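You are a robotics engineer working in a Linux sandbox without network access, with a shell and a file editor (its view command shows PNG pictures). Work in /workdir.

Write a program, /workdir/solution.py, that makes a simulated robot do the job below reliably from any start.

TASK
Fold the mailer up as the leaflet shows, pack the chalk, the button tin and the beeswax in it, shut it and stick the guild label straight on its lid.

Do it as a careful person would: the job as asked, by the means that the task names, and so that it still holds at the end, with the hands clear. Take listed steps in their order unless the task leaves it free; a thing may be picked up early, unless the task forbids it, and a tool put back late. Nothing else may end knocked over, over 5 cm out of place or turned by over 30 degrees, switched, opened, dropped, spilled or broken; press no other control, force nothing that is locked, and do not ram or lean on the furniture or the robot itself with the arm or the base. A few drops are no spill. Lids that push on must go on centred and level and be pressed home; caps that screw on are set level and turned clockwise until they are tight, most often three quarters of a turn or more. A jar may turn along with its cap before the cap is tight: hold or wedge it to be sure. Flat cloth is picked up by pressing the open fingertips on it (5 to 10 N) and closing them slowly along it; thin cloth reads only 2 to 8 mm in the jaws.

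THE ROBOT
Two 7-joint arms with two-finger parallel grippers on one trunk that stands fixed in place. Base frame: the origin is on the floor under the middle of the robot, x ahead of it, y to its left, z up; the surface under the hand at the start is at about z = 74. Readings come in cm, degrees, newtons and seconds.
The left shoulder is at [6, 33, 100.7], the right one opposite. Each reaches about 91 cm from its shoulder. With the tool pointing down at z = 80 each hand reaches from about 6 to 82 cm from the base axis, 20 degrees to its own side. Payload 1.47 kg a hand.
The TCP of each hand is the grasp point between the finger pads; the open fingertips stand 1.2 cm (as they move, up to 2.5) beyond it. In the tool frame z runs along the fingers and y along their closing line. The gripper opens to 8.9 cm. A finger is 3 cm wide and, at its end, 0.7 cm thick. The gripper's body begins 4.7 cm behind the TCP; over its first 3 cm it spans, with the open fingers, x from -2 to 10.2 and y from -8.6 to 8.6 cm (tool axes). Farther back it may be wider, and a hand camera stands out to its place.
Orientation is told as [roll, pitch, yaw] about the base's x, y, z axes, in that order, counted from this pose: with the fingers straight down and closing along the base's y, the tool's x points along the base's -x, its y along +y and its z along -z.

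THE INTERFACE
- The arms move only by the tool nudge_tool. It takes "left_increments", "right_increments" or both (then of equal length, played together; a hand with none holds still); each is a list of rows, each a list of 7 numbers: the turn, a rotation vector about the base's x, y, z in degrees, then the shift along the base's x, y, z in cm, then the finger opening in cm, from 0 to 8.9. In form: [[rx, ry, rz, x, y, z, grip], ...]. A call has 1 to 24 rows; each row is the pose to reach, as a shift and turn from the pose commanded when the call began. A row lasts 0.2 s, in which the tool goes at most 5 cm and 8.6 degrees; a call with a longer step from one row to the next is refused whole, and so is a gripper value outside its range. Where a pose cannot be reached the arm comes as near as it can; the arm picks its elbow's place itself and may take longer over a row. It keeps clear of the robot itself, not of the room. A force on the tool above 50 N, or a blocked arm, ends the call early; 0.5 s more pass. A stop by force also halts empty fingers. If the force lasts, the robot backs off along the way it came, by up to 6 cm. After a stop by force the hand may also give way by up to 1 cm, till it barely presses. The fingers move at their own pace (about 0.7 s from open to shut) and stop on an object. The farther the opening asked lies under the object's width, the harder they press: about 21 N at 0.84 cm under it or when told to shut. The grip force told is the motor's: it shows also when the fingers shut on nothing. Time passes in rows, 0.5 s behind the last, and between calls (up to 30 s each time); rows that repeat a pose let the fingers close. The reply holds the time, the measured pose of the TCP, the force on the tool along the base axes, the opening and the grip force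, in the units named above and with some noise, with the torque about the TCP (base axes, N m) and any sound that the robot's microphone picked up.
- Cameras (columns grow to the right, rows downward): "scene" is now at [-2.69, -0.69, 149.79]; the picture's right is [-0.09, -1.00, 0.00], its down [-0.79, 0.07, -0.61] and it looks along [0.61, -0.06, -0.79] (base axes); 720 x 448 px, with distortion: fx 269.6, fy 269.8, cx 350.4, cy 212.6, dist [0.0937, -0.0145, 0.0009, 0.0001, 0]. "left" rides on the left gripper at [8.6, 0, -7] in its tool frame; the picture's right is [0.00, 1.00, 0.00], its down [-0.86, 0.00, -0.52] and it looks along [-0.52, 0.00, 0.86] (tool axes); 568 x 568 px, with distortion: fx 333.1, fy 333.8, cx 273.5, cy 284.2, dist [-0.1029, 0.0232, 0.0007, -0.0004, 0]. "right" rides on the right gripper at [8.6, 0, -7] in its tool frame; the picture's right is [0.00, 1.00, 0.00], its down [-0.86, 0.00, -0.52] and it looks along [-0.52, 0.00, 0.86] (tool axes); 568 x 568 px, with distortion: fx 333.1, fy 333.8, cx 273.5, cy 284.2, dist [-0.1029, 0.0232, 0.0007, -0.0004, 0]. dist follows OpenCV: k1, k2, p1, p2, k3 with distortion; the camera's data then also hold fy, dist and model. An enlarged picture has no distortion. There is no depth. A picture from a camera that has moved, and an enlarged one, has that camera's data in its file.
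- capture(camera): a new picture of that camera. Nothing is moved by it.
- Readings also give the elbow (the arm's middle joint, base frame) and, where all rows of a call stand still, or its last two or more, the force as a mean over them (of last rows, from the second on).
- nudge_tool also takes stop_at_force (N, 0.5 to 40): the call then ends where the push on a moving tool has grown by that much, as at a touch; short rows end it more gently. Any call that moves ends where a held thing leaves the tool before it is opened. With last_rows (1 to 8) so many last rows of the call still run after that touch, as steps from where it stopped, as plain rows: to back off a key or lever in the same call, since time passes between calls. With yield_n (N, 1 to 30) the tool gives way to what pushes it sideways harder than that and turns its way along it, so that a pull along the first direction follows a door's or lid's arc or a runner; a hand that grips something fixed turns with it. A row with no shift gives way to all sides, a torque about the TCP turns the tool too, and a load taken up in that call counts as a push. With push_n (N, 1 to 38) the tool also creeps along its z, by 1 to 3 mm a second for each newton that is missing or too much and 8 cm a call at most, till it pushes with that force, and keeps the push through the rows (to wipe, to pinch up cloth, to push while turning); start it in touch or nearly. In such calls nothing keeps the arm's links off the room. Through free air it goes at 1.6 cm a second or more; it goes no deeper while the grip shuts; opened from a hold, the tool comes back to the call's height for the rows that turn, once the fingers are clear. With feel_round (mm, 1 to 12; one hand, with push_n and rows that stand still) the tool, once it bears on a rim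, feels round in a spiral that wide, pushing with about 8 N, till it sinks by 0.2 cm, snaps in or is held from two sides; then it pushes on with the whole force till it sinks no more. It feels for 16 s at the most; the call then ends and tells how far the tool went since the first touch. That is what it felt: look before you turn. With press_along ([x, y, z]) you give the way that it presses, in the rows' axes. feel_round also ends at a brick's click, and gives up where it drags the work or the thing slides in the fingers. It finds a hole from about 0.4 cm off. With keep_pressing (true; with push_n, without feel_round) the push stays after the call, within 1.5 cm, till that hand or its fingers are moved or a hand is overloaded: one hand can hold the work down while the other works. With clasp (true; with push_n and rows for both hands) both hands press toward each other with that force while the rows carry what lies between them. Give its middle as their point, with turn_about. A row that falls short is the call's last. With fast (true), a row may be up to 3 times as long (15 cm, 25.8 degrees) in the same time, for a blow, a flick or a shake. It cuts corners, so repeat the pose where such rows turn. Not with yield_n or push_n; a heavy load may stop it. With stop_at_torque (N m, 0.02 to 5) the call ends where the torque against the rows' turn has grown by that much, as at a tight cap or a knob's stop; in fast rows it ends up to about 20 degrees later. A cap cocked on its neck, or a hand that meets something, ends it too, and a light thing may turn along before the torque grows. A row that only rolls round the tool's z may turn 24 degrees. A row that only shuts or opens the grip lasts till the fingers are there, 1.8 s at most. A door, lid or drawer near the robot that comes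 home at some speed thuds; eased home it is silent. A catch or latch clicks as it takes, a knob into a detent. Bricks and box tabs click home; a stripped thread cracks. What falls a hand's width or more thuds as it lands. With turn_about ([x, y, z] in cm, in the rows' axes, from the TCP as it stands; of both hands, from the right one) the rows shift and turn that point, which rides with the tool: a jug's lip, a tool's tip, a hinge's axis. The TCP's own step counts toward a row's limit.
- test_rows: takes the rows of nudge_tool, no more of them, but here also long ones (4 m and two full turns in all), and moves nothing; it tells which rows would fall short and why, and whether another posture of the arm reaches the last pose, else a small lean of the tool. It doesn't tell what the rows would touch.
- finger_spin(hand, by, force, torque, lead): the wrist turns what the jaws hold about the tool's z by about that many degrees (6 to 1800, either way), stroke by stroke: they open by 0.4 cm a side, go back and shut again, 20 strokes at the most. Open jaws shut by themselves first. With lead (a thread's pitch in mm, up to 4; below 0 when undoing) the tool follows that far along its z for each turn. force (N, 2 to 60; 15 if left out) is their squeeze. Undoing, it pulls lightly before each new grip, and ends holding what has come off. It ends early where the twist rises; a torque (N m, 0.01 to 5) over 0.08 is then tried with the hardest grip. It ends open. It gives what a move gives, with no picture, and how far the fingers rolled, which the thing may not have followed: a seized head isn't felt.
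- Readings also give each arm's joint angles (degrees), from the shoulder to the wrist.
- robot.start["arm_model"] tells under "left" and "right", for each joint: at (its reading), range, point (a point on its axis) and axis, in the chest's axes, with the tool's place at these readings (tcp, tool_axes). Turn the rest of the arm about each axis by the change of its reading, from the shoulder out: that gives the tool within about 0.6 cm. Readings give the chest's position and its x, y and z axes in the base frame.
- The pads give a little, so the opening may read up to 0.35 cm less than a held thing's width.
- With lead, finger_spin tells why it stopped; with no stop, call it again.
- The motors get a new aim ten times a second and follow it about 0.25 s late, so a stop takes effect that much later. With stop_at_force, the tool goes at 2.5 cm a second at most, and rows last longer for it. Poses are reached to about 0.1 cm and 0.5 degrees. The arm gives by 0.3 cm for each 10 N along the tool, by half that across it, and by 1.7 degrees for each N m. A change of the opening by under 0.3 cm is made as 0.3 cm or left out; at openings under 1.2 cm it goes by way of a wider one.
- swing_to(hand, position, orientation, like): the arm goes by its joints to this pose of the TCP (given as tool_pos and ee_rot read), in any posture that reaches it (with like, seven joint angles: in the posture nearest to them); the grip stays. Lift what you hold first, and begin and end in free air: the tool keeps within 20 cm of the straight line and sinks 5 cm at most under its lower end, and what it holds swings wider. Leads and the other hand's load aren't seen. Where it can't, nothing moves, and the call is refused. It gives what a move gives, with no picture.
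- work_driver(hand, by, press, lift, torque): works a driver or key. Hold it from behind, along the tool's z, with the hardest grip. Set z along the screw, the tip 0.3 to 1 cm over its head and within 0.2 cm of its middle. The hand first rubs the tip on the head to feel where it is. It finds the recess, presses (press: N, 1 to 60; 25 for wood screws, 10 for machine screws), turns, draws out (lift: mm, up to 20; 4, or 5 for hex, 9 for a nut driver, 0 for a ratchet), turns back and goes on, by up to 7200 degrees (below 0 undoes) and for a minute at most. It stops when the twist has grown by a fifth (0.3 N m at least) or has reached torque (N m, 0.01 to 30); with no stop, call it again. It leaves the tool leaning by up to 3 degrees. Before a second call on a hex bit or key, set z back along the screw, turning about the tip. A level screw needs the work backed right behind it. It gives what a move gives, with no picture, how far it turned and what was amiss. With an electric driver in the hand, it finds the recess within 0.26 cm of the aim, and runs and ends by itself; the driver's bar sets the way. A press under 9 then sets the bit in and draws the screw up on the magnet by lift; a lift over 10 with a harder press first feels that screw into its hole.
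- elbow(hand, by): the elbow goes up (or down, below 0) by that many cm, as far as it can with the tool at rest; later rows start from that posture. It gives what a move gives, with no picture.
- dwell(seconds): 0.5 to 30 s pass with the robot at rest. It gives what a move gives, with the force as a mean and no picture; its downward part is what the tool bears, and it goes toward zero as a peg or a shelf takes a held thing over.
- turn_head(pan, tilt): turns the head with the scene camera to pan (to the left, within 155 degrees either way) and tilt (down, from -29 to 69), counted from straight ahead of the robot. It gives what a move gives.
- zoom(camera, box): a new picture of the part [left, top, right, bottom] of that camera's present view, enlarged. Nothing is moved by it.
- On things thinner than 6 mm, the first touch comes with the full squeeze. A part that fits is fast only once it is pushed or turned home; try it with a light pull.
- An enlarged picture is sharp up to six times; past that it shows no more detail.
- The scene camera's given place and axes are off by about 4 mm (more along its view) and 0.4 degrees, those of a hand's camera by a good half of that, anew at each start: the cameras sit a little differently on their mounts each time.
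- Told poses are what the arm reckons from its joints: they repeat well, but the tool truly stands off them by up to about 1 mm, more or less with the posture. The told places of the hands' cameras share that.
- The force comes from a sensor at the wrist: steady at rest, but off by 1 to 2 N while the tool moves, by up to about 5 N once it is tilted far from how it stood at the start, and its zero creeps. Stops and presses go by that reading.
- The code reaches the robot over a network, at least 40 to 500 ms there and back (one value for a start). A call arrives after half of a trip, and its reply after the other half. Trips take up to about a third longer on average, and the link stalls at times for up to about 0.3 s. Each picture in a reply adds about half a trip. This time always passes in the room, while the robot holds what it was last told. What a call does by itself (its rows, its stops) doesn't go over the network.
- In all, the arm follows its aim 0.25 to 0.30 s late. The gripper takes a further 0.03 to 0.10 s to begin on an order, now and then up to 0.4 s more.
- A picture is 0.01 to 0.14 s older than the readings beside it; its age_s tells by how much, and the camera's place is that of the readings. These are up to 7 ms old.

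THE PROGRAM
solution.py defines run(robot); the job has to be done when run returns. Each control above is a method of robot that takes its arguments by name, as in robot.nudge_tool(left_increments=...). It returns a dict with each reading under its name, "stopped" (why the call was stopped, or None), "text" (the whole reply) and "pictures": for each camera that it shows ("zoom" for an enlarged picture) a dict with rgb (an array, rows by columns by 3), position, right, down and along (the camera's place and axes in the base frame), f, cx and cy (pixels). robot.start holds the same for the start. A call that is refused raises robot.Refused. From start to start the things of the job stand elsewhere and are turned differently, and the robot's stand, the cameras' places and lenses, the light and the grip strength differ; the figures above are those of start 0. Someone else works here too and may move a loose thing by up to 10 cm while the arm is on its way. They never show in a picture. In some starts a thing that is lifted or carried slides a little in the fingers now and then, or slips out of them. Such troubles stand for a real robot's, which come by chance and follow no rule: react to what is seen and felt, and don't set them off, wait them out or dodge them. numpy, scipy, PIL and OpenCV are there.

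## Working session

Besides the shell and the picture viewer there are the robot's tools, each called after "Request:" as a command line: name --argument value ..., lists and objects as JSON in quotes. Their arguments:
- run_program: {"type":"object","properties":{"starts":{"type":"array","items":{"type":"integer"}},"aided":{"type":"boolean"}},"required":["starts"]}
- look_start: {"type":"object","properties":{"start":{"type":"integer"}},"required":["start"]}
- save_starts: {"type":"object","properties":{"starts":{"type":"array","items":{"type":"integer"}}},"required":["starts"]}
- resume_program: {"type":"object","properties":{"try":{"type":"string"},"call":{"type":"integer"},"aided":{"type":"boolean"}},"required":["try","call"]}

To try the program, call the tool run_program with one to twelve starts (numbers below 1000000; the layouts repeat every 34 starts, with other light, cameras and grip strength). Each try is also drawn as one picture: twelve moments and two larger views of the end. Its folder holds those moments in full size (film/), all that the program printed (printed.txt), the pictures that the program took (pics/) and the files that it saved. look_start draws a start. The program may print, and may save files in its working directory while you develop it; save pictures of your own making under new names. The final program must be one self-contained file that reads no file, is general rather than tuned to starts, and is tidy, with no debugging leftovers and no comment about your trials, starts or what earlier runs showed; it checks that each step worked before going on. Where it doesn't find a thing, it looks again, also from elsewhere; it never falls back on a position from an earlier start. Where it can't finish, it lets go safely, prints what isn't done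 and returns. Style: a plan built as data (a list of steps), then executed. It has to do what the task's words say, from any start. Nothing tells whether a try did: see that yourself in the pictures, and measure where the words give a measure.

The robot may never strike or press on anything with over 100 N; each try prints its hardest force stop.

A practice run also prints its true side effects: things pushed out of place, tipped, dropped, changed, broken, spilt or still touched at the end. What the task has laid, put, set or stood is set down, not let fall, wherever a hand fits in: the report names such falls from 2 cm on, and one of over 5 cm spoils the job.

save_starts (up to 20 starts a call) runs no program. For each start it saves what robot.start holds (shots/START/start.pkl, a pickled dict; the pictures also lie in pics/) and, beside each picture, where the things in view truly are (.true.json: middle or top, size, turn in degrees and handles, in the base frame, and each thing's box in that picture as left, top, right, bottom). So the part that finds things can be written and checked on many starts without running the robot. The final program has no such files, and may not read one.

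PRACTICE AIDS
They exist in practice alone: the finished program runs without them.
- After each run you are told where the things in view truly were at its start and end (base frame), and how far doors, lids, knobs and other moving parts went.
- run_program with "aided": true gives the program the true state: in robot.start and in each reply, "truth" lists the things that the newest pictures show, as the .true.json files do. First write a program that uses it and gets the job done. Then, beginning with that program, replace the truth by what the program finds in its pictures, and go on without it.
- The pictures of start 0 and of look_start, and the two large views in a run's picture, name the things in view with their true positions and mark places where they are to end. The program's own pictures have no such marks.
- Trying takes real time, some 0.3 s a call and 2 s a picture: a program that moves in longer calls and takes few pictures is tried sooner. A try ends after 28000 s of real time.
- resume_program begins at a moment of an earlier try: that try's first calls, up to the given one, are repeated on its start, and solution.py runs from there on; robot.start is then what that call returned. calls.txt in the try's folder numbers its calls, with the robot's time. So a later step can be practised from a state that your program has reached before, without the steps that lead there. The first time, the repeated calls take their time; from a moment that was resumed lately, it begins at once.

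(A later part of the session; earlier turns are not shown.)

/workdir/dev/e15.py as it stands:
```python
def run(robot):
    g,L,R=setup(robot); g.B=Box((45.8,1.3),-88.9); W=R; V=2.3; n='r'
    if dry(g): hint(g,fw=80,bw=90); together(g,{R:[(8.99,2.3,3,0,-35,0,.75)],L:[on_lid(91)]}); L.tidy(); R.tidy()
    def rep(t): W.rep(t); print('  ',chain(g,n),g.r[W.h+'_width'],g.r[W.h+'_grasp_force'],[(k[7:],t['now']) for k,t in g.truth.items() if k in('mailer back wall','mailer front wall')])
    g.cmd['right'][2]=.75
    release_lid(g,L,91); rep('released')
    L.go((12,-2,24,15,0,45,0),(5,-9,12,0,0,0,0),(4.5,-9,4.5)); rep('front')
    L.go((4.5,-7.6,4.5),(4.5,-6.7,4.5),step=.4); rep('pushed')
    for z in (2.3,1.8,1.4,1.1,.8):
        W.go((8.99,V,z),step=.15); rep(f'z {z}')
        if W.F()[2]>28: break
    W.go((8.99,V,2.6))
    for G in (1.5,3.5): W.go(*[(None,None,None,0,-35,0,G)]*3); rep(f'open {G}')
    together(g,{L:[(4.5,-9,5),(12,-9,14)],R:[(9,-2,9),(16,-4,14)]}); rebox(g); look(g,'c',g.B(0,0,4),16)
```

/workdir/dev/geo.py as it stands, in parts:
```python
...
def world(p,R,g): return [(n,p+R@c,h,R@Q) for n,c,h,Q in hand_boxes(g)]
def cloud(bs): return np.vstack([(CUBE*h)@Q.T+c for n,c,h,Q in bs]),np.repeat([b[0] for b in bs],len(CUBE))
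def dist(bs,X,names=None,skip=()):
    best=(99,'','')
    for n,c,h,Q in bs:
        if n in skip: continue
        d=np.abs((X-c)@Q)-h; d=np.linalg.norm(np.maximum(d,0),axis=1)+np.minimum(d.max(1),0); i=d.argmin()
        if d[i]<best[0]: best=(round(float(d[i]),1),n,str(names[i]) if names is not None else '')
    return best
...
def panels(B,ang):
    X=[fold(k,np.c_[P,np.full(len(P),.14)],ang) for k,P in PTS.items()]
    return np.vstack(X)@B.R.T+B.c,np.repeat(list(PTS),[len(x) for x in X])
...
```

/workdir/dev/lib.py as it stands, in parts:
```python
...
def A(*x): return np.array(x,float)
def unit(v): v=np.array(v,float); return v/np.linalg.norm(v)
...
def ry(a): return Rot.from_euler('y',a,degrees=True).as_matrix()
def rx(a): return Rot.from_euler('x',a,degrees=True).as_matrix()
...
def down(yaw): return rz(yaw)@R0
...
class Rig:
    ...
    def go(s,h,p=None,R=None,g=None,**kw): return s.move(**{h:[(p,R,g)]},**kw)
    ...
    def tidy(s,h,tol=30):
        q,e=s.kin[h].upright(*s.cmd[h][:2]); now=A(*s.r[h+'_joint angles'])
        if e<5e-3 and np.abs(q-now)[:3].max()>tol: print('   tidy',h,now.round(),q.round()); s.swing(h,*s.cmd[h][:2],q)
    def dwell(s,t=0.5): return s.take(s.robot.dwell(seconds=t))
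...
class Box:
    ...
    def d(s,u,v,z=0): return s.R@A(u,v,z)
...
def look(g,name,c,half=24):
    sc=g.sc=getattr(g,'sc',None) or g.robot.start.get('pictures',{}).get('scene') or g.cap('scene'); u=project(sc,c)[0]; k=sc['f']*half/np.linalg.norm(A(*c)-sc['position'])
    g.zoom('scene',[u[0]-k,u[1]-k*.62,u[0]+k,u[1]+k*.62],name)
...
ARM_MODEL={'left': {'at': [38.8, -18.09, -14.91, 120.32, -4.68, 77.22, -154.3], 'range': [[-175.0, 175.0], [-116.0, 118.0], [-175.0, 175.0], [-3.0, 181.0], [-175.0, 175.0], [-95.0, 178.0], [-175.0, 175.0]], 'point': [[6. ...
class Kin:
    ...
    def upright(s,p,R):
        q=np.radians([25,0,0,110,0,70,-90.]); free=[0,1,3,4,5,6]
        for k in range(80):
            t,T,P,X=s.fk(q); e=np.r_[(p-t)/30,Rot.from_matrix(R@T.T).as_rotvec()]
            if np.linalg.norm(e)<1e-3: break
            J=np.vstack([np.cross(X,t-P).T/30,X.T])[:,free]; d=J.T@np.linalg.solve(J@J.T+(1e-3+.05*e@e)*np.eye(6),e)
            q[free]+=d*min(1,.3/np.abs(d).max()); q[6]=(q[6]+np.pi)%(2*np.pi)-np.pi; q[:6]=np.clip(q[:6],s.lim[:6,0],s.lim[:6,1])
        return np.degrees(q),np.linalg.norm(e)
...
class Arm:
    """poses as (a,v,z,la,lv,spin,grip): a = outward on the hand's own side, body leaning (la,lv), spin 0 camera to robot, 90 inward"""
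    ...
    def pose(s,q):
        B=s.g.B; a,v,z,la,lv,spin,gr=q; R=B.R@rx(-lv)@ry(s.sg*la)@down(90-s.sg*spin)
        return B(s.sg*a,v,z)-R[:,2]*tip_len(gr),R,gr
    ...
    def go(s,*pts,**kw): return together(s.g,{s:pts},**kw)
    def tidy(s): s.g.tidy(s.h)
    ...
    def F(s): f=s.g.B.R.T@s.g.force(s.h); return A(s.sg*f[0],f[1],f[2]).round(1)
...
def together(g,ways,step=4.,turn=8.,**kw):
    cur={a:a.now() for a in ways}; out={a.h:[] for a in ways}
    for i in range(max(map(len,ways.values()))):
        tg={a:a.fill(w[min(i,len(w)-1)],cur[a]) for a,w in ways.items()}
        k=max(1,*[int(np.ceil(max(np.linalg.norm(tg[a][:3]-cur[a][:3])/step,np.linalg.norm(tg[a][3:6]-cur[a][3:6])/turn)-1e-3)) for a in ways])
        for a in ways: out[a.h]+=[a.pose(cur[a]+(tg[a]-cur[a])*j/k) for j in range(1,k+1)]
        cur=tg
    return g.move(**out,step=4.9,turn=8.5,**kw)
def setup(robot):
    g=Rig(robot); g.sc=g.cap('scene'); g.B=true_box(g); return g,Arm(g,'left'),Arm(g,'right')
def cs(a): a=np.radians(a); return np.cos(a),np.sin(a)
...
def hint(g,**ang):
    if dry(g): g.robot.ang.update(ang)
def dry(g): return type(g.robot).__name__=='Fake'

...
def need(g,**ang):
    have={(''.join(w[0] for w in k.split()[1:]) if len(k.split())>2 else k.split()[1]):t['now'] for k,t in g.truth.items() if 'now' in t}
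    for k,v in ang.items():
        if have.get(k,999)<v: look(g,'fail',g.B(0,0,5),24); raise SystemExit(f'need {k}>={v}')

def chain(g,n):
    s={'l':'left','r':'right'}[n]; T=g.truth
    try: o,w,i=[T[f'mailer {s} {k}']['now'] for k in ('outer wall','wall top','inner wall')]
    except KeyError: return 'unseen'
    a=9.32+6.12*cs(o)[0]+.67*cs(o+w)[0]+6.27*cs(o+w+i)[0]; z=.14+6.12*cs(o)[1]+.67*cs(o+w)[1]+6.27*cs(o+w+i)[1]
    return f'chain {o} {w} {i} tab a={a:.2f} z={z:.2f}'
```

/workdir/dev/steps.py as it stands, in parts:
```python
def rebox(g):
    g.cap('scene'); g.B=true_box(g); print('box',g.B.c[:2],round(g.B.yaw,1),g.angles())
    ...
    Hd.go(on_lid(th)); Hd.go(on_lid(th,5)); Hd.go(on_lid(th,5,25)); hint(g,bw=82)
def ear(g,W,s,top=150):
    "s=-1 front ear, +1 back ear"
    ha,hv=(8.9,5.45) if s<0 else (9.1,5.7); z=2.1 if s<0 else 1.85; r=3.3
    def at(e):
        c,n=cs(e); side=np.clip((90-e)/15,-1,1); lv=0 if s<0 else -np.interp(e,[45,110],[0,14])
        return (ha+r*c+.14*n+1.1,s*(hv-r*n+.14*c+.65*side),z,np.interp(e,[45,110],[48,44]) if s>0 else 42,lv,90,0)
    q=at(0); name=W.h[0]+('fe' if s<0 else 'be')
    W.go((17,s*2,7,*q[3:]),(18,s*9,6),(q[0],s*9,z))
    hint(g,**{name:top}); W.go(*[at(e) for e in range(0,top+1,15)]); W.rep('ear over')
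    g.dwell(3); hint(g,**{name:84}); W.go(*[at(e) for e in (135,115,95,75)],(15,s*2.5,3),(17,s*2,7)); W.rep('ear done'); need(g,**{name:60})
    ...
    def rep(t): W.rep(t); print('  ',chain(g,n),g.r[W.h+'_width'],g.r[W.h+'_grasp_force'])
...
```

Request:
resume_program --try "037_start36" --call 69 --aided true

```text
start 36: the program ran to its end; ended at 170 s after 17 calls; force stops 0; side effects: none; picture: runs/039_start36/film.png
truly, at the start (base frame, cm): mailer middle [52.9, 1.6, 74.1], turned -90.0 degrees; chalk middle [74.9, 25.7, 74.8], turned -118.0 degrees; mailer inside top [53.3, 1.6, 74.3], turned -90.0 degrees; button tin middle [59.6, 41.2, 74.8], turned 105.0 degrees; beeswax middle [65.1, 22.5, 74.8], turned -157.0 degrees; guild label middle [55.4, -39.6, 81.6], turned -74.0 degrees; mailer right front ear middle [44.7, -9.6, 74.1], turned to -0.0 degrees (shut 90.0, open 0.0); mailer right outer wall middle [52.8, -10.8, 74.1], turned to -0.0 degrees (shut 90.0, open 0.0); mailer right wall top middle [52.7, -14.2, 74.1], turned to -0.0 degrees (shut 90.0, open 0.0); mailer right inner wall middle [52.7, -17.5, 74.1], turned to -0.0 degrees (shut 90.0, open 0.0); mailer front wall middle [44.7, 1.6, 74.1], turned to 0.0 degrees (shut 90.0, open 0.0); mailer right back ear middle [60.8, -9.7, 74.1], turned to 0.0 degrees (shut 90.0, open 0.0); mailer left inner wall middle [53.0, 20.7, 74.1], turned to -0.0 degrees (shut 90.0, open 0.0); mailer left wall top middle [53.0, 17.4, 74.1], turned to -0.0 degrees (shut 90.0, open 0.0); mailer left front ear middle [44.9, 12.9, 74.1], turned to -0.0 degrees (shut 90.0, open 0.0); mailer back wall middle [61.1, 1.5, 74.1], turned to -0.0 degrees (shut 90.0, open 0.0)
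truly, at the end (base frame, cm): mailer middle [45.9, 1.4, 74.1], turned -90.0 degrees; chalk middle [74.9, 25.7, 74.8], turned -118.0 degrees; mailer inside top [46.3, 1.4, 74.3], turned -90.0 degrees; button tin middle [59.6, 41.2, 74.8], turned 105.0 degrees; guild label middle [55.4, -39.6, 81.6], turned -74.0 degrees; mailer right lid wing middle [51.1, -9.0, 85.3], turned to 0.7 degrees (shut 90.0, open 0.0); mailer right wall top middle [46.0, -7.6, 80.2], turned to 92.3 degrees (shut 90.0, open 0.0); mailer left front ear middle [40.0, 12.5, 77.1], turned to -17.1 degrees (shut 90.0, open 0.0); mailer right front ear middle [43.1, -7.6, 77.1], turned to 89.4 degrees (shut 90.0, open 0.0); mailer left lid wing middle [50.9, 11.9, 85.2], turned to 0.8 degrees (shut 90.0, open 0.0); mailer right outer wall middle [46.0, -7.9, 77.2], turned to 89.5 degrees (shut 90.0, open 0.0); mailer right inner wall middle [46.0, -7.2, 77.3], turned to 87.0 degrees (shut 90.0, open 0.0); mailer front wall middle [40.8, 1.4, 77.2], turned to 90.1 degrees (shut 90.0, open 0.0); mailer tuck flap middle [51.0, 1.4, 92.9], turned to -0.2 degrees (shut 90.0, open 0.0); mailer left outer wall middle [45.8, 13.8, 74.2], turned to 0.6 degrees (shut 90.0, open 0.0); mailer left wall top middle [45.8, 17.2, 74.2], turned to 0.1 degrees (shut 90.0, open 0.0)
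truly, parts that move: mailer right front ear turns from 90 (shut) to 0 (open) degrees: -0 at the start, -0 to 90.2 on the way, 89.4 at the end; mailer right outer wall turns from 90 (shut) to 0 (open) degrees: -0 at the start, -0 to 90.3 on the way, 89.5 at the end; mailer right wall top turns from 90 (shut) to 0 (open) degrees: -0 at the start, -0 to 93.6 on the way, 92.3 at the end; mailer right inner wall turns from 90 (shut) to 0 (open) degrees: -0 at the start, -0 to 115.9 on the way, 87 at the end; mailer front wall turns from 90 (shut) to 0 (open) degrees: 0 at the start, 0 to 90.1 on the way, 90.1 at the end; mailer right back ear turns from 90 (shut) to 0 (open) degrees: 0 at the start, 0 to 0 on the way, 0 at the end; mailer left inner wall turns from 90 (shut) to 0 (open) degrees: -0 at the start, -0 to -0 on the way, -0 at the end; mailer left wall top turns from 90 (shut) to 0 (open) degrees: -0 at the start, -0 to 0.1 on the way, 0.1 at the end
released [8.99, 2.34, 3.02] F [ 0.1 -0.   3.6] bw=91 fw=80 llw=1 lid=1 rfe=90 riw=116 rlw=1 row=90 rwt=64 [45.8, 1.3, 74.1] -89.0 0
   chain 90.2 64.1 115.7 tab a=8.69 z=0.28 0.92 6.4 [('back wall', 90.6), ('front wall', 79.8)]
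front [8.97, 2.33, 3.02] F [-0.5  0.1  3.4] bw=90 fw=80 lfe=-17 lid=1 rfe=90 riw=116 rlw=1 row=90 rwt=64 [45.9, 1.4, 74.1] -89.0 0
   chain 90.2 63.9 115.9 tab a=8.70 z=0.28 0.92 7.3 [('front wall', 80.3), ('back wall', 90.5)]
pushed [8.96, 2.34, 3.02] F [-0.5  0.1  3.7] bw=90 fw=90 lfe=-17 lid=0 rfe=90 riw=116 rlw=1 row=90 rwt=64 [45.9, 1.4, 74.2] -89.0 0
   chain 90.3 63.9 115.9 tab a=8.70 z=0.28 0.92 6.6 [('front wall', 89.8), ('back wall', 90.3)]
z 2.3 [8.91, 2.43, 2.64] F [ 0.9 -1.5 10.7] bw=90 fw=90 lfe=-17 lid=0 rfe=90 riw=116 rlw=1 row=90 rwt=64 [45.9, 1.4, 74.1] -89.0 0
   chain 90.3 64.2 115.6 tab a=8.69 z=0.28 0.92 7.2 [('front wall', 89.7), ('back wall', 90.2)]
z 1.8 [8.91, 2.45, 2.37] F [ 2.  -2.  15.1] bw=90 fw=90 lfe=-17 lid=0 rfe=90 riw=109 rlw=1 row=90 rwt=71 [45.9, 1.4, 74.1] -89.0 0
   chain 90.1 70.9 109.2 tab a=8.70 z=0.21 0.92 6.9 [('front wall', 89.7), ('back wall', 90.2)]
   >>  heard: click
z 1.4 [8.9, 2.43, 2.24] F [ 1.9 -3.4 20.7] bw=90 fw=90 lfe=-17 lid=0 rfe=90 riw=100 rlw=1 row=90 rwt=81 [45.9, 1.4, 74.2] -89.0 0
   chain 89.8 80.7 99.7 tab a=8.70 z=0.10 0.96 7.2 [('front wall', 89.6), ('back wall', 90.0)]
z 1.1 [8.87, 2.44, 2.12] F [ 3.3 -5.2 27.2] bw=90 fw=90 lfe=-17 lid=0 rfe=90 riw=91 rlw=1 row=90 rwt=89 [45.9, 1.4, 74.2] -89.0 0
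   chain 89.8 89.2 91.3 tab a=8.70 z=0.00 0.96 7.4 [('front wall', 89.6), ('back wall', 90.0)]
z 0.8 [8.85, 2.44, 2.04] F [ 4.4 -6.5 32.4] bw=90 fw=90 lfe=-17 lid=0 rfe=90 riw=87 rlw=1 row=90 rwt=93 [45.9, 1.4, 74.2] -89.0 0
   chain 89.9 93.4 87.0 tab a=8.69 z=-0.05 0.96 7.6 [('front wall', 89.6), ('back wall', 90.0)]
open 1.5 [8.96, 2.31, 2.5] F [-1.1  0.2 -0.3] bw=90 fw=90 lfe=-17 low=1 lid=0 rfe=89 riw=87 rlw=1 row=90 rwt=92 [45.9, 1.4, 74.1] -90.0 0
   chain 89.5 92.3 87.0 tab a=8.57 z=-0.03 1.48 0.0 [('front wall', 90.1), ('back wall', 89.9)]
open 3.5 [8.96, 2.34, 2.52] F [-1.3  0.2 -0.2] bw=90 fw=90 lfe=-17 low=1 lid=0 rfe=89 riw=87 rlw=1 row=90 rwt=92 [45.9, 1.4, 74.1] -90.0 0
   chain 89.5 92.3 87.0 tab a=8.57 z=-0.03 3.48 0.0 [('front wall', 90.1), ('back wall', 89.9)]
box [45.9  1.4] -89.5 fw=90 lfe=-17 llw=1 low=1 lid=0 rfe=89 riw=87 rlw=1 row=90 rwt=92
```

```bash
cd /workdir
dev/sheet 1 900 c
```

```text
/workdir/runs/039_start36 1
```

View /tmp/s.png

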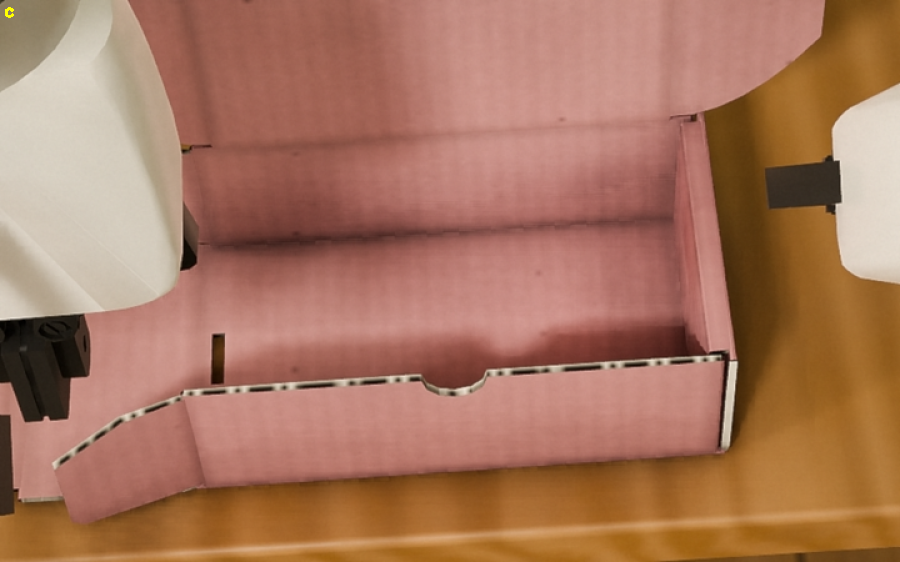

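```bash
cd /workdir; python3 - <<'E'
s=open('dev/steps.py').read()
i=s.index("def ear(")
s=s[:i]+'''def ear(g,W,s,top=150,wall=80):
    "s=-1 front ear, +1 back ear"
    z=2.1 if s<0 else 1.85; r=3.3; hv=5.15+z*cs(wall)[0]
    def at(e):
        c,n=cs(e); side=np.clip((90-e)/15,-1,1); lv=0 if s<0 else -np.interp(e,[30,100],[0,14+(wall-77)*1.1])
        return (9+r*c+.14*n+1.1,s*(hv-r*n+.14*c+.65*side),z,np.interp(e,[45,110],[48,46]) if s>0 else 42,lv,90,0)
    q=at(0); name=W.h[0]+('fe' if s<0 else 'be')
    W.go((17,s*2,7,*q[3:]),(18,s*9,6),(q[0],s*9,z))
    hint(g,**{name:top}); W.go(*[at(e) for e in range(0,top+1,15)]); W.rep('ear over')
    g.dwell(3); hint(g,**{name:84}); W.go(*[at(e) for e in (135,115,95,75)],(15,s*2.5,3),(17,s*2,7)); W.rep('ear done'); need(g,**{name:60})
def on_side(G=0,tilt=0,dz=0):
    "jaws astride a locked side wall, the box tilted about that wall's foot"
    c,s=cs(tilt); return (9.46-.47*c+3.3*s,-.5,.47*s+3.3*c+dz,tilt,-20,0,G)
def outer_up(g,W):
    n=W.h[0]
    def edge(th,d=2.4):
        t=np.interp(th,[15,60],[45,0]); o=np.interp(t,[0,8],[1.27,1.6]); c,s=cs(th); C,S=cs(t); f=np.interp(th,[55,88],[0,1])
        return (9.3+13*c-d*S+o*C,-1.6*(1-t/45)*(1-f)+2.3*f,max(.14+13*s-d*C-o*S,1.4)+.9*f,t,-35*f,t*2,0)
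    W.go(*[edge(t) for t in (20,25,30,37,45,52,60,70,80,88)],step=2); hint(g,**{n+'ow':90,n+'wt':15,n+'iw':10}); W.rep('outer up'); need(g,**{n+'ow':60})
V=2.3
def roll_side(g,W):
    n=W.h[0]; T=35; up=1.6*cs(T)[1]
    def jaw(ai,ao,z): return ((ai+ao)/2,V,z+up,0,-T,0,ao-ai)
    def roll(p,G,r=4.3): c,s=cs(p); ai=9.95-.65*cs(max(0,90-p))[0]-r*s+.14*c; return jaw(ai,ai+G,6.3+.65*max(c,0)+r*c+.14*s)
    W.go(roll(10,0),roll(30,0),roll(30,2.8),roll(30,5.6),roll(30,5.6),step=1.5)
    W.go(roll(45,5.6),roll(60,5.6),roll(75,5.6),jaw(4.6,10.2,6.6),jaw(4.5,10.1,5.6),step=1); hint(g,**{n+'wt':60,n+'iw':45}); W.rep('inner level')
    W.go(jaw(4.6,9.8,4.7),jaw(5,9.6,3.8),jaw(5.6,9.5,3),jaw(6.4,9.5,2.4),jaw(7.2,9.5,2.1),jaw(7.9,9.5,2),*[jaw(8.62,9.37,2)]*3,step=.5); hint(g,**{n+'wt':90,n+'iw':90}); W.rep('snug'); print(chain(g,n),g.r[W.h+'_width'],g.r[W.h+'_grasp_force'])
def seat(g,W):
    n=W.h[0]
    for z in (1.8,1.3,1.0,.7):
        W.go((8.99,V,z),step=.25); W.rep(f'z {z}'); print(chain(g,n))
        if W.F()[2]>25: break
    W.go((8.99,V,2.6),*[(8.99,V,2.6,0,-35,0,3.5)]*2); W.rep('open'); print(chain(g,n))
'''
open('dev/steps.py','w').write(s)
open('dev/e16.py','w').write('''def run(robot):
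    g,L,R=setup(robot)
    if dry(g): hint(g,fw=90,bw=90,row=90,rwt=90,riw=90,rfe=90,rbe=90); together(g,{L:[(12,-9,14,0,0,0,0)],R:[(16,-4,14,0,-35,0,3.5)]})
    together(g,{L:[(22,0,14,30,0,90,0)],R:[(9,-2,12,0,-20,0,3.5)]}); L.tidy(); R.tidy()
    R.go(on_side(3.5)); R.go(on_side()); R.go(on_side(dz=-.4)); R.rep('held'); rebox(g)
    ear(g,L,-1,wall=90); ear(g,L,1,wall=90); rebox(g)
    together(g,{R:[on_side(tilt=4),on_side(tilt=9)],L:[(26,0,7,45,0,90,0),(25,0,4)]}); L.go((25,0,1.4),(21.5,0,1.4)); L.rep('under')
    R.go(on_side(tilt=4),on_side(),on_side(dz=-.3),turn=3); hint(g,low=12,lwt=4,liw=4); L.rep('on finger')
    outer_up(g,L); roll_side(g,L); seat(g,L); R.go(on_side(),on_side(3.5),on_side(3.5))
    together(g,{L:[(9,-2,9),(16,-4,14)],R:[(9,-2,9),(16,-4,14)]}); rebox(g); look(g,'c',g.B(0,0,4),16)
''')
E
dev/mk dev/steps.py dev/e16.py; dev/dry 45.9 1.4 -89.5 | grep -v unseen; tail -2 runs/039_start36/calls.txt
```

```text
ok
   tidy left [ 73. -22. -72. 140.  13.  46. -96.] [  -2.   -6.    0.  138.   38.   55. -115.]
   tidy right [ -67.   17.  106.  141.  -50.   38. -105.] [  37.   -5.    0.  143.  -26.   28. -122.]
    #7 t=16 rcard(0.7, 'link', 'riw')
    #8 t=17 rcard(0.4, 'link', 'riw')
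held
box [45.9  1.4] -89.5 
    #11 t=22 lcard(0.6, 'link', 'fw')
ear over
    #13 t=28 lcard(0.6, 'link', 'lfe')
ear done
    #15 t=33 lcard(0.0, 'link', 'llw') lJOINT(7, 0) lREACH(6.9,)
ear over
    #17 t=39 lREACH(0.6,) lJOINT(7, 4) lcard(0.6, 'link', 'lfe')
ear done
box [45.9  1.4] -89.5 
    #19 t=41 rcard(0.4, 'link', 'riw')
under
    #21 t=44 rcard(0.5, 'link', 'riw')
on finger
    #22 t=49 lJOINT(7, 4)
outer up
    #24 t=53 lcard(-1.1, 'palm', 'liw')
inner level
    #25 t=57 lcard(-0.4, 'link', 'liw')
snug
    #26 t=58 lcard(-0.0, 'palm', 'low')
z 1.8
    #27 t=60 lcard(-0.4, 'palm', 'low')
z 1.3
    #28 t=61 lcard(-0.6, 'palm', 'liw')
z 1.0
    #29 t=62 lcard(-0.9, 'palm', 'liw')
z 0.7
    #30 t=63 lcard(0.6, 'link', 'liw')
open
    #31 t=64 rcard(0.7, 'link', 'riw')
    #32 t=66 lJOINT(7, 0)
box [45.9  1.4] -89.5 
time 67 calls 34
85 169.3 s capture
86 169.5 s zoom
```

```bash
cd /workdir; cat >> dev/lib.py <<'E'
FINGER=np.array([[x,y,z] for a,b,z in ((1.6,.65,0),(.8,1.27,-.85)) for x in (-a,0,a) for y in (-b,b)])
def touch(P,n,la,lv,spin):
    "closed finger touching, at P, a face whose normal is n (own-side axes)"
    C=FINGER@(rx(-lv)@ry(la)@down(90-spin)).T; d=C@unit(n); w=np.exp((d.min()-d)/.15); c=w@C/w.sum(); c-=unit(n)*(c@unit(n)-d.min())
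    return (*(A(*P)-c),la,lv,spin,0)
E
cat > /tmp/o.py <<'E'
import sys; sys.path.insert(0,'/workdir/dev')
from geo import *
class G: B=Box((46,0),-90)
for h in ('left','right'):
  W=Arm(G,h); K=Kin(ARM_MODEL[h],A(0,0,100.71)); n=h[0]
  for la,lv,spin in [(46,-14,90),(46,-28,90),(46,-10,60),(46,-10,120),(46,0,60),(46,0,120),(55,0,90),(55,-10,90),(55,-5,110),(55,-5,70),(46,-10,45),(46,-10,135)]:
    o=[]
    for e in (0,45,75,105,150):
        c,s=cs(e); q=touch((9+3.3*c+.14*s,5.15-3.3*s+.14*c,2.4),(s,c,0),la,lv,spin)
        p,R,g=W.pose(q); X,N=panels(G.B,{'bw':90,'fw':90,n+'be':e,n+'fe':82}); bs=world(p,R,0)
        Xc,Nc=cloud(bs); j,err=K.upright(p,R)
        o.append((dist(bs,X[N!=n+'be'],N[N!=n+'be']),dist(bs,X[N==n+'be'],None,('pad','back'))[0],round(Xc[:,2].min()-74,1)))
    print(h,la,lv,spin,min(x[0] for x in o),min(x[1] for x in o),min(x[2] for x in o),j.round(),round(err,3))
E
python3 /tmp/o.py
```

```text
left 46 -14 90 (-0.5, 'palm', 'llw') 0.5 -0.1 [  19.   21.    0.  134.   97.   39. -165.] 0.0
left 46 -28 90 (-0.6, 'link', 'lfe') 1.0 -0.2 [ 21.  20.   0. 138. 117.  39. 169.] 0.0
left 46 -10 60 (-0.7, 'palm', 'llw') 0.6 0.1 [ 20.  20.   0. 134.  92.  39. 174.] 0.0
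left 46 -10 120 (-1.0, 'cam', 'lid') 0.5 -0.1 [  18.   21.    0.  134.   91.   40. -128.] 0.0
left 46 0 60 (-1.6, 'palm', 'llw') -0.2 -0.1 [  17.   23.    0.  129.   79.   44. -171.] 0.0
left 46 0 120 (-0.9, 'cam', 'llw') 0.7 -0.1 [  16.   23.    0.  130.   78.   45. -111.] 0.0
left 55 0 90 (-0.2, 'pad', 'low') 0.5 -0.2 [  12.   28.    0.  128.   84.   54. -150.] 0.0
left 55 -10 90 (-0.7, 'palm', 'llw') 0.6 -0.4 [  13.   26.    0.  132.   93.   51. -164.] 0.001
left 55 -5 110 (-1.0, 'cam', 'llw') 0.6 -0.4 [  12.   26.    0.  130.   88.   52. -137.] 0.0
left 55 -5 70 (-0.9, 'palm', 'llw') 0.1 -0.4 [  14.   25.    0.  131.   89.   52. -176.] 0.0
left 46 -10 45 (-0.3, 'link', 'lfe') 1.2 0.4 [ 20.  19.   0. 134.  92.  39. 159.] 0.0
left 46 -10 135 (-0.9, 'cam', 'llw') 0.7 -0.1 [  18.   20.    0.  134.   91.   40. -113.] 0.0
right 46 -14 90 (-0.5, 'palm', 'rlw') 0.5 -0.1 [  19.   21.    0.  134.   97.   39. -165.] 0.0
right 46 -28 90 (-0.6, 'link', 'rfe') 1.0 -0.2 [ 21.  20.   0. 138. 117.  39. 169.] 0.0
right 46 -10 60 (-0.8, 'palm', 'rlw') 0.6 0.1 [ 20.  20.   0. 134.  92.  39. 174.] 0.0
right 46 -10 120 (-1.1, 'cam', 'lid') 0.5 -0.1 [  18.   21.    0.  134.   91.   40. -128.] 0.0
right 46 0 60 (-1.6, 'palm', 'rlw') -0.2 -0.1 [  17.   23.    0.  129.   79.   44. -171.] 0.0
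right 46 0 120 (-0.9, 'cam', 'rlw') 0.7 -0.1 [  16.   23.    0.  130.   78.   45. -111.] 0.0
right 55 0 90 (-0.1, 'pad', 'row') 0.5 -0.2 [  12.   28.    0.  128.   84.   54. -150.] 0.0
right 55 -10 90 (-0.7, 'palm', 'rlw') 0.6 -0.4 [  13.   26.    0.  132.   93.   51. -164.] 0.001
right 55 -5 110 (-1.0, 'cam', 'rlw') 0.6 -0.4 [  12.   26.    0.  130.   88.   52. -137.] 0.0
right 55 -5 70 (-0.9, 'palm', 'rlw') 0.1 -0.4 [  14.   25.    0.  131.   89.   52. -176.] 0.0
right 46 -10 45 (-0.3, 'link', 'rfe') 1.2 0.4 [ 20.  19.   0. 134.  92.  39. 159.] 0.0
right 46 -10 135 (-0.9, 'cam', 'rlw') 0.7 -0.1 [  19.   20.    0.  134.   91.   40. -113.] 0.0
```

```bash
cd /workdir; sed -i 's/for h in (.left.,.right.):/for h in ("left",):/; s/for la,lv,spin in \[.*\]:/for la,lv,spin,z in [(68,0,90,3.2),(68,-8,90,3.2),(68,-8,100,3.2),(62,-8,90,2.6),(62,-15,100,2.6),(75,-8,90,3.8),(75,0,90,3.8),(72,-15,100,3.5),(55,-22,100,2.4),(55,-22,90,2.4)]:/; s/,2.4),(s,c,0)/,z),(s,c,0)/' /tmp/o.py; python3 /tmp/o.py
```

```text
left 68 0 90 (0.1, 'pad', 'low') 1.0 0.3 [   6.   33.    0.  126.   88.   67. -158.] 0.001
left 68 -8 90 (-0.1, 'palm', 'llw') 0.9 0.1 [   7.   32.    0.  129.   92.   66. -168.] 0.0
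left 68 -8 100 (0.1, 'pad', 'low') 1.1 0.2 [   6.   32.    0.  128.   92.   66. -158.] 0.0
left 62 -8 90 (-0.1, 'pad', 'low') 0.8 -0.3 [  10.   29.    0.  130.   92.   59. -165.] 0.0
left 62 -15 100 (-0.1, 'pad', 'low') 0.8 -0.3 [  10.   29.    0.  132.   97.   59. -165.] 0.0
left 75 -8 90 (-0.6, 'bbox', 'liw') 1.0 -0.7 [   4.   35.    0.  127.   92.   74. -170.] 0.0
left 75 0 90 (-0.5, 'bbox', 'liw') 1.0 -0.5 [   4.   37.    0.  125.   89.   75. -161.] 0.0
left 72 -15 100 (-0.4, 'bbox', 'liw') 1.2 -0.4 [   5.   34.    0.  129.   94.   70. -168.] 0.0
left 55 -22 100 (-0.2, 'link', 'lfe') 0.8 -0.4 [  14.   25.    0.  135.  105.   50. -173.] 0.001
left 55 -22 90 (-0.4, 'link', 'lfe') 0.9 -0.5 [ 15.  24.   0. 136. 105.  50. 177.] 0.0
```

```bash
cd /workdir; sed -i 's/for la,lv,spin,z in \[.*\]:/for la,lv,spin,z in [(68,0,90,4.2),(68,-5,100,4.2),(68,-10,100,4.2),(62,-8,90,3.8),(62,-15,100,3.8),(72,-5,100,4.5),(72,0,90,4.5),(62,-20,105,3.8),(55,-22,100,3.5)]:/; s/print(h,la,lv,spin,min(x\[0\] for x in o)/print(h,la,lv,spin,[x[0] for x in o]/' /tmp/o.py; python3 /tmp/o.py
```

```text
left 68 0 90 [(1.8, 'pad', 'llw'), (1.3, 'pad', 'low'), (1.1, 'pad', 'low'), (0.3, 'back', 'lfe'), (-0.2, 'palm', 'llw')] 1.0 1.3 [   6.   32.    0.  127.   87.   67. -157.] 0.0
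left 68 -5 100 [(1.8, 'pad', 'llw'), (1.4, 'pad', 'low'), (1.1, 'pad', 'low'), (0.2, 'back', 'lfe'), (0.3, 'palm', 'llw')] 1.3 1.2 [   6.   31.    0.  128.   90.   67. -153.] 0.0
left 68 -10 100 [(1.8, 'pad', 'llw'), (1.3, 'pad', 'low'), (1.1, 'pad', 'low'), (0.3, 'back', 'lfe'), (0.0, 'palm', 'llw')] 1.3 1.2 [   7.   30.    0.  130.   92.   66. -159.] 0.0
left 62 -8 90 [(1.9, 'pad', 'low'), (1.0, 'pad', 'low'), (0.9, 'pad', 'low'), (0.4, 'back', 'lfe'), (-0.8, 'palm', 'llw')] 0.8 0.9 [  10.   27.    0.  131.   91.   59. -164.] 0.0
left 62 -15 100 [(2.0, 'pad', 'low'), (0.9, 'pad', 'low'), (0.9, 'pad', 'low'), (0.3, 'back', 'lfe'), (-0.4, 'palm', 'llw')] 1.3 0.9 [  10.   27.    0.  133.   96.   59. -164.] 0.0
left 72 -5 100 [(1.5, 'pad', 'llw'), (1.7, 'pad', 'low'), (1.1, 'bbox', 'liw'), (0.2, 'back', 'lfe'), (0.4, 'palm', 'llw')] 1.3 0.7 [   5.   33.    0.  127.   90.   71. -155.] 0.001
left 72 0 90 [(1.5, 'pad', 'llw'), (1.6, 'pad', 'low'), (1.1, 'bbox', 'liw'), (0.3, 'back', 'lfe'), (-0.1, 'palm', 'llw')] 1.0 0.9 [   5.   34.    0.  126.   88.   71. -159.] 0.001
left 62 -20 105 [(2.0, 'pad', 'low'), (1.0, 'pad', 'low'), (0.9, 'pad', 'low'), (0.4, 'back', 'lfe'), (-0.2, 'palm', 'llw')] 1.3 0.9 [  10.   26.    0.  134.  100.   59. -166.] 0.0
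left 55 -22 100 [(1.8, 'pad', 'low'), (0.9, 'pad', 'low'), (0.8, 'pad', 'low'), (0.4, 'back', 'lfe'), (-0.2, 'palm', 'llw')] 1.2 0.7 [  14.   23.    0.  136.  104.   50. -172.] 0.0
```

```bash
cd /workdir; cat >> dev/steps.py <<'E'
def ear2(g,W,s,top=150,wall=90,lean=(70,-5,100),z=4.3):
    hv=5.15+z*cs(wall)[0]
    def at(e,back=0): c,n=cs(e); return touch((9+3.3*c+(.14+back)*n,s*(hv-3.3*n+(.14+back)*c),z),(n,s*c,0),*lean)
    q=at(0,2); name=W.h[0]+('fe' if s<0 else 'be')
    W.go((17,s*2,7,*lean,0),(17,q[1],q[2]+.5),q)
    hint(g,**{name:top}); W.go(*[at(e) for e in range(0,top+1,15)]); W.rep('ear over')
    g.dwell(3); hint(g,**{name:84}); W.go(*[at(e) for e in (135,115,95,75)],(15,s*2.5,4)); W.rep('ear done'); need(g,**{name:60})
E
sed -i 's/ear(g,L,-1,wall=90); ear(g,L,1,wall=90)/ear2(g,L,-1); ear2(g,L,1); L.go((19,1,7,45,0,90))/' dev/e16.py; dev/mk dev/steps.py dev/e16.py; dev/dry 45.9 1.4 -89.5 | grep -v unseen | head -20
```

```text
ok
   tidy left [ 73. -22. -72. 140.  13.  46. -96.] [  -2.   -6.    0.  138.   38.   55. -115.]
   tidy right [ -67.   17.  106.  141.  -50.   38. -105.] [  37.   -5.    0.  143.  -26.   28. -122.]
    #7 t=16 rcard(0.7, 'link', 'riw')
    #8 t=17 rcard(0.4, 'link', 'riw')
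held
box [45.9  1.4] -89.5 
    #11 t=23 lcard(0.8, 'bbox', 'liw')
ear over
    #13 t=28 ltable(0.9, 'bbox') lcard(0.8, 'bbox', 'liw')
ear done
    #15 t=33 lcard(0.4, 'cam', 'llw')
ear over
    #17 t=38 lcard(0.9, 'bbox', 'liw')
ear done
box [45.9  1.4] -89.5 
    #20 t=42 rcard(0.5, 'link', 'riw')
under
    #22 t=45 rcard(0.5, 'link', 'riw')
on finger
outer up
```

Request:
resume_program --try "039_start36" --call 85 --aided true

```text
start 36: the program ran to its end; ended at 227 s after 29 calls; force stops 0; side effects: swap box left side is still touched; swap box left inner is still touched; picture: runs/040_start36/film.png
truly, at the start (base frame, cm): mailer middle [52.9, 1.6, 74.1], turned -90.0 degrees; chalk middle [74.9, 25.7, 74.8], turned -118.0 degrees; mailer inside top [53.3, 1.6, 74.3], turned -90.0 degrees; button tin middle [59.6, 41.2, 74.8], turned 105.0 degrees; beeswax middle [65.1, 22.5, 74.8], turned -157.0 degrees; guild label middle [55.4, -39.6, 81.6], turned -74.0 degrees; mailer right front ear middle [44.7, -9.6, 74.1], turned to -0.0 degrees (shut 90.0, open 0.0); mailer right outer wall middle [52.8, -10.8, 74.1], turned to -0.0 degrees (shut 90.0, open 0.0); mailer right wall top middle [52.7, -14.2, 74.1], turned to -0.0 degrees (shut 90.0, open 0.0); mailer right inner wall middle [52.7, -17.5, 74.1], turned to -0.0 degrees (shut 90.0, open 0.0); mailer front wall middle [44.7, 1.6, 74.1], turned to 0.0 degrees (shut 90.0, open 0.0); mailer right back ear middle [60.8, -9.7, 74.1], turned to 0.0 degrees (shut 90.0, open 0.0); mailer left inner wall middle [53.0, 20.7, 74.1], turned to -0.0 degrees (shut 90.0, open 0.0); mailer left wall top middle [53.0, 17.4, 74.1], turned to -0.0 degrees (shut 90.0, open 0.0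); mailer left front ear middle [44.9, 12.9, 74.1], turned to -0.0 degrees (shut 90.0, open 0.0); mailer back wall middle [61.1, 1.5, 74.1], turned to -0.0 degrees (shut 90.0, open 0.0)
truly, at the end (base frame, cm): mailer middle [39.7, 13.0, 79.8], turned -89.0 degrees; chalk middle [74.9, 25.7, 74.8], turned -118.0 degrees; mailer inside top [40.1, 12.9, 79.9], turned -89.0 degrees; button tin middle [59.6, 41.2, 74.8], turned 105.0 degrees; beeswax middle [65.1, 22.5, 74.8], turned -157.0 degrees; guild label middle [55.4, -39.6, 81.6], turned -74.0 degrees; mailer left wall top middle [39.8, 16.8, 90.4], turned to 71.8 degrees (shut 90.0, open 0.0); mailer left outer wall middle [39.7, 18.8, 88.0], turned to 85.9 degrees (shut 90.0, open 0.0); mailer left inner wall middle [39.8, 16.0, 87.4], turned to 64.7 degrees (shut 90.0, open 0.0); mailer left front ear middle [36.8, 18.4, 87.6], turned to 89.2 degrees (shut 90.0, open 0.0); mailer left lid wing middle [45.1, 14.9, 94.8], turned to 0.7 degrees (shut 90.0, open 0.0); mailer back wall middle [44.9, 11.3, 82.1], turned to 90.2 degrees (shut 90.0, open 0.0); mailer front wall middle [34.7, 11.0, 82.4], turned to 90.1 degrees (shut 90.0, open 0.0); mailer lid middle [45.2, 6.6, 88.6], turned to 0.4 degrees (shut 90.0, open 0.0); mailer right lid wing middle [45.3, -1.8, 82.4], turned to 0.7 degrees (shut 90.0, open 0.0); mailer tuck flap middle [45.5, 2.0, 94.7], turned to -0.2 degrees (shut 90.0, open 0.0)
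truly, parts that move: mailer right front ear turns from 90 (shut) to 0 (open) degrees: -0 at the start, -0 to 90.2 on the way, 89.4 at the end; mailer right outer wall turns from 90 (shut) to 0 (open) degrees: -0 at the start, -0 to 90.3 on the way, 89.5 at the end; mailer right wall top turns from 90 (shut) to 0 (open) degrees: -0 at the start, -0 to 93.6 on the way, 91.1 at the end; mailer right inner wall turns from 90 (shut) to 0 (open) degrees: -0 at the start, -0 to 115.9 on the way, 88.3 at the end; mailer front wall turns from 90 (shut) to 0 (open) degrees: 0 at the start, 0 to 90.3 on the way, 90.1 at the end; mailer right back ear turns from 90 (shut) to 0 (open) degrees: 0 at the start, 0 to 0 on the way, 0 at the end; mailer left inner wall turns from 90 (shut) to 0 (open) degrees: -0 at the start, -0 to 73.3 on the way, 64.7 at the end; mailer left wall top turns from 90 (shut) to 0 (open) degrees: -0 at the start, -0 to 92.2 on the way, 71.8 at the end
held [8.96, -0.49, 3.34] F [ 1.5 -2.4  8.5] bw=90 fw=90 llw=1 lid=0 rfe=90 riw=88 rlw=1 row=90 rwt=92 [45.9, 1.4, 74.1] -90.0 0
box [45.9  1.4] -89.5 bw=90 fw=90 llw=1 lid=0 rfe=90 riw=88 rlw=1 row=90 rwt=92
ear over [5.96, -2.19, 3.64] F [ 0.9  0.9 -0.2] fw=90 lbe=-6 lfe=152 llw=1 low=0 rfe=90 riw=88 rlw=1 row=90 rwt=92 [46.0, 1.6, 74.2] -89.0 0
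ear done [15.01, -2.49, 4.01] F [-0.   0.2  0. ] fw=90 lbe=-6 lfe=87 low=0 rfe=90 riw=88 rlw=1 row=90 rwt=92 [46.0, 1.6, 74.1] -89.0 0
ear over [6.26, 2.26, 3.22] F [ 0.4 -0.6 -0.3] bw=90 lbe=148 lfe=87 llw=1 rfe=90 riw=88 rlw=1 row=90 rwt=92 [46.0, 1.6, 74.2] -90.0 0
ear done [15.02, 2.42, 4.05] F [-0.2  0.2 -0.2] lbe=85 lfe=87 llw=1 rfe=90 riw=88 rlw=1 row=90 rwt=92 [46.0, 1.6, 74.1] -90.0 0
box [46.   1.6] -89.5 bw=90 fw=90 llw=1 lid=0 rfe=90 riw=88 rlw=1 row=90 rwt=92
under [21.5, -0.02, 1.38] F [ 0.  -0.1 -0.1] bw=90 fw=90 lbe=85 lid=0 rfe=90 riw=88 rlw=1 row=90 rwt=92 [45.5, 1.5, 75.4] -86.0 8
on finger [21.58, -0.04, 1.37] F [0.8 0.3 0.2] bw=90 fw=90 lbe=85 liw=5 low=10 lwt=6 lid=0 rfe=90 riw=88 rlw=1 row=90 rwt=92 [46.0, 1.7, 74.2] -89.0 0
outer up [11.1, 2.31, 11.64] F [ 0.4 -0.3  0.1] bw=90 fw=90 lbe=89 liw=5 llw=1 low=84 lwt=5 rfe=90 riw=88 rlw=1 row=90 rwt=92 [46.1, 1.7, 74.1] -90.0 0
inner level [7.33, 2.26, 6.54] F [-0.3  0.2  1.6] lbe=90 lfe=90 liw=11 llw=1 low=90 lwt=88 lid=0 rfe=90 riw=88 rlw=1 row=90 rwt=92 [46.1, 1.7, 74.1] -90.0 0
snug [8.58, 2.4, 3.46] F [-4.3  1.4  8.3] bw=90 lbe=89 lfe=89 liw=72 llw=1 low=89 lwt=91 rfe=90 riw=88 rlw=1 row=90 rwt=92 [46.2, 1.7, 74.1] -90.0 0
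chain 89.0 91.4 71.9 tab a=6.85 z=0.28 2.04 22.2
z 1.8 [8.59, 2.41, 3.45] F [ 1.3 -8.1 32. ] bw=90 lbe=89 lfe=89 liw=73 llw=1 low=89 lwt=90 rfe=90 riw=88 rlw=1 row=90 rwt=92 [46.2, 1.7, 74.1] -90.0 0
chain 89.0 90.4 73.3 tab a=6.89 z=0.28
open [8.98, 2.29, 2.56] F [-1.4 -0.5  0.6] bw=90 lbe=89 lfe=89 liw=70 llw=1 low=89 lwt=92 rfe=90 riw=88 rlw=1 row=90 rwt=92 [46.2, 1.7, 74.1] -90.0 0
chain 89.0 92.2 69.9 tab a=6.73 z=0.31
box [39.6 13. ] -88.8 bw=90 fw=90 lfe=89 liw=65 llw=1 low=86 lwt=72 riw=88 rlw=1
```

```bash
cd /workdir; grep -n . runs/040_start36/calls.txt | tail -12 | tr '\n' ';'; python3 - <<'E'
s=open('dev/steps.py').read()
i=s.index("def roll_side"); j=s.index("def ear2")
s=s[:i]+'''def jaw(ai,ao,z,T=24): return ((ai+ao)/2,V,z+1.6*cs(T)[1],0,-T,0,ao-ai)
def roll_side(g,W):
    n=W.h[0]
    def roll(p,G,r=4.3): c,s=cs(p); ai=9.95-.65*cs(max(0,90-p))[0]-r*s+.14*c; return jaw(ai,ai+G,6.3+.65*max(c,0)+r*c+.14*s)
    W.go(roll(10,0),roll(30,0),roll(30,2.8),roll(30,5.6),roll(30,5.6),step=1.5)
    W.go(roll(45,5.6),roll(60,5.6),roll(75,5.6),jaw(4.6,10.2,6.6),jaw(4.5,10.1,5.6),step=1); hint(g,**{n+'wt':60,n+'iw':45}); W.rep('inner level')
    W.go(jaw(4.6,9.8,4.6),jaw(4.9,9.6,3.4),jaw(5.3,9.5,2.2),jaw(5.8,9.5,1.2),jaw(6.3,9.5,.8),step=.6); W.rep('down'); print(chain(g,n),g.r[W.h+'_width'],g.r[W.h+'_grasp_force'])
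    W.go(jaw(7.2,9.5,.8),jaw(7.9,9.5,.9),*[jaw(8.62,9.37,.9)]*3,step=.5); hint(g,**{n+'wt':90,n+'iw':90}); W.rep('snug'); print(chain(g,n),g.r[W.h+'_width'],g.r[W.h+'_grasp_force'])
def seat(g,W):
    n=W.h[0]
    for z in (1.0,.6,.3,0,-.3):
        W.go(jaw(8.62,9.37,z,33),step=.25); W.rep(f'z {z}'); print(chain(g,n))
        if W.F()[2]>25: break
    W.go(jaw(8.62,9.37,1.7,33),*[jaw(7.2,10.7,1.7,33)]*2); W.rep('open'); print(chain(g,n))
'''+s[j:]
s=s.replace("+.9*f,t,-35*f","+.65*f,t,-24*f")
open('dev/steps.py','w').write(s)
open('dev/e15.py','w').write('''def run(robot):
    g,L,R=setup(robot); g.cmd['right'][2]=0
    roll_side(g,L); seat(g,L); need(g,liw=80); R.go(on_side(),on_side(3.5),on_side(3.5))
    together(g,{L:[(9,-2,9),(16,-4,14)],R:[(9,-2,9),(16,-4,14)]}); rebox(g); look(g,'c',g.B(0,0,4),16)
''')
E
dev/mk dev/steps.py dev/e15.py
```

```text
103:103 205.3 s nudge_tool;104:104 206.9 s nudge_tool;105:105 212.0 s nudge_tool;106:106 214.2 s nudge_tool;107:107 216.8 s nudge_tool;108:108 220.1 s nudge_tool;109:109 221.8 s nudge_tool;110:110 223.2 s nudge_tool;111:111 224.8 s nudge_tool;112:112 226.7 s nudge_tool;113:113 226.8 s capture;114:114 227.0 s zoom;ok
```

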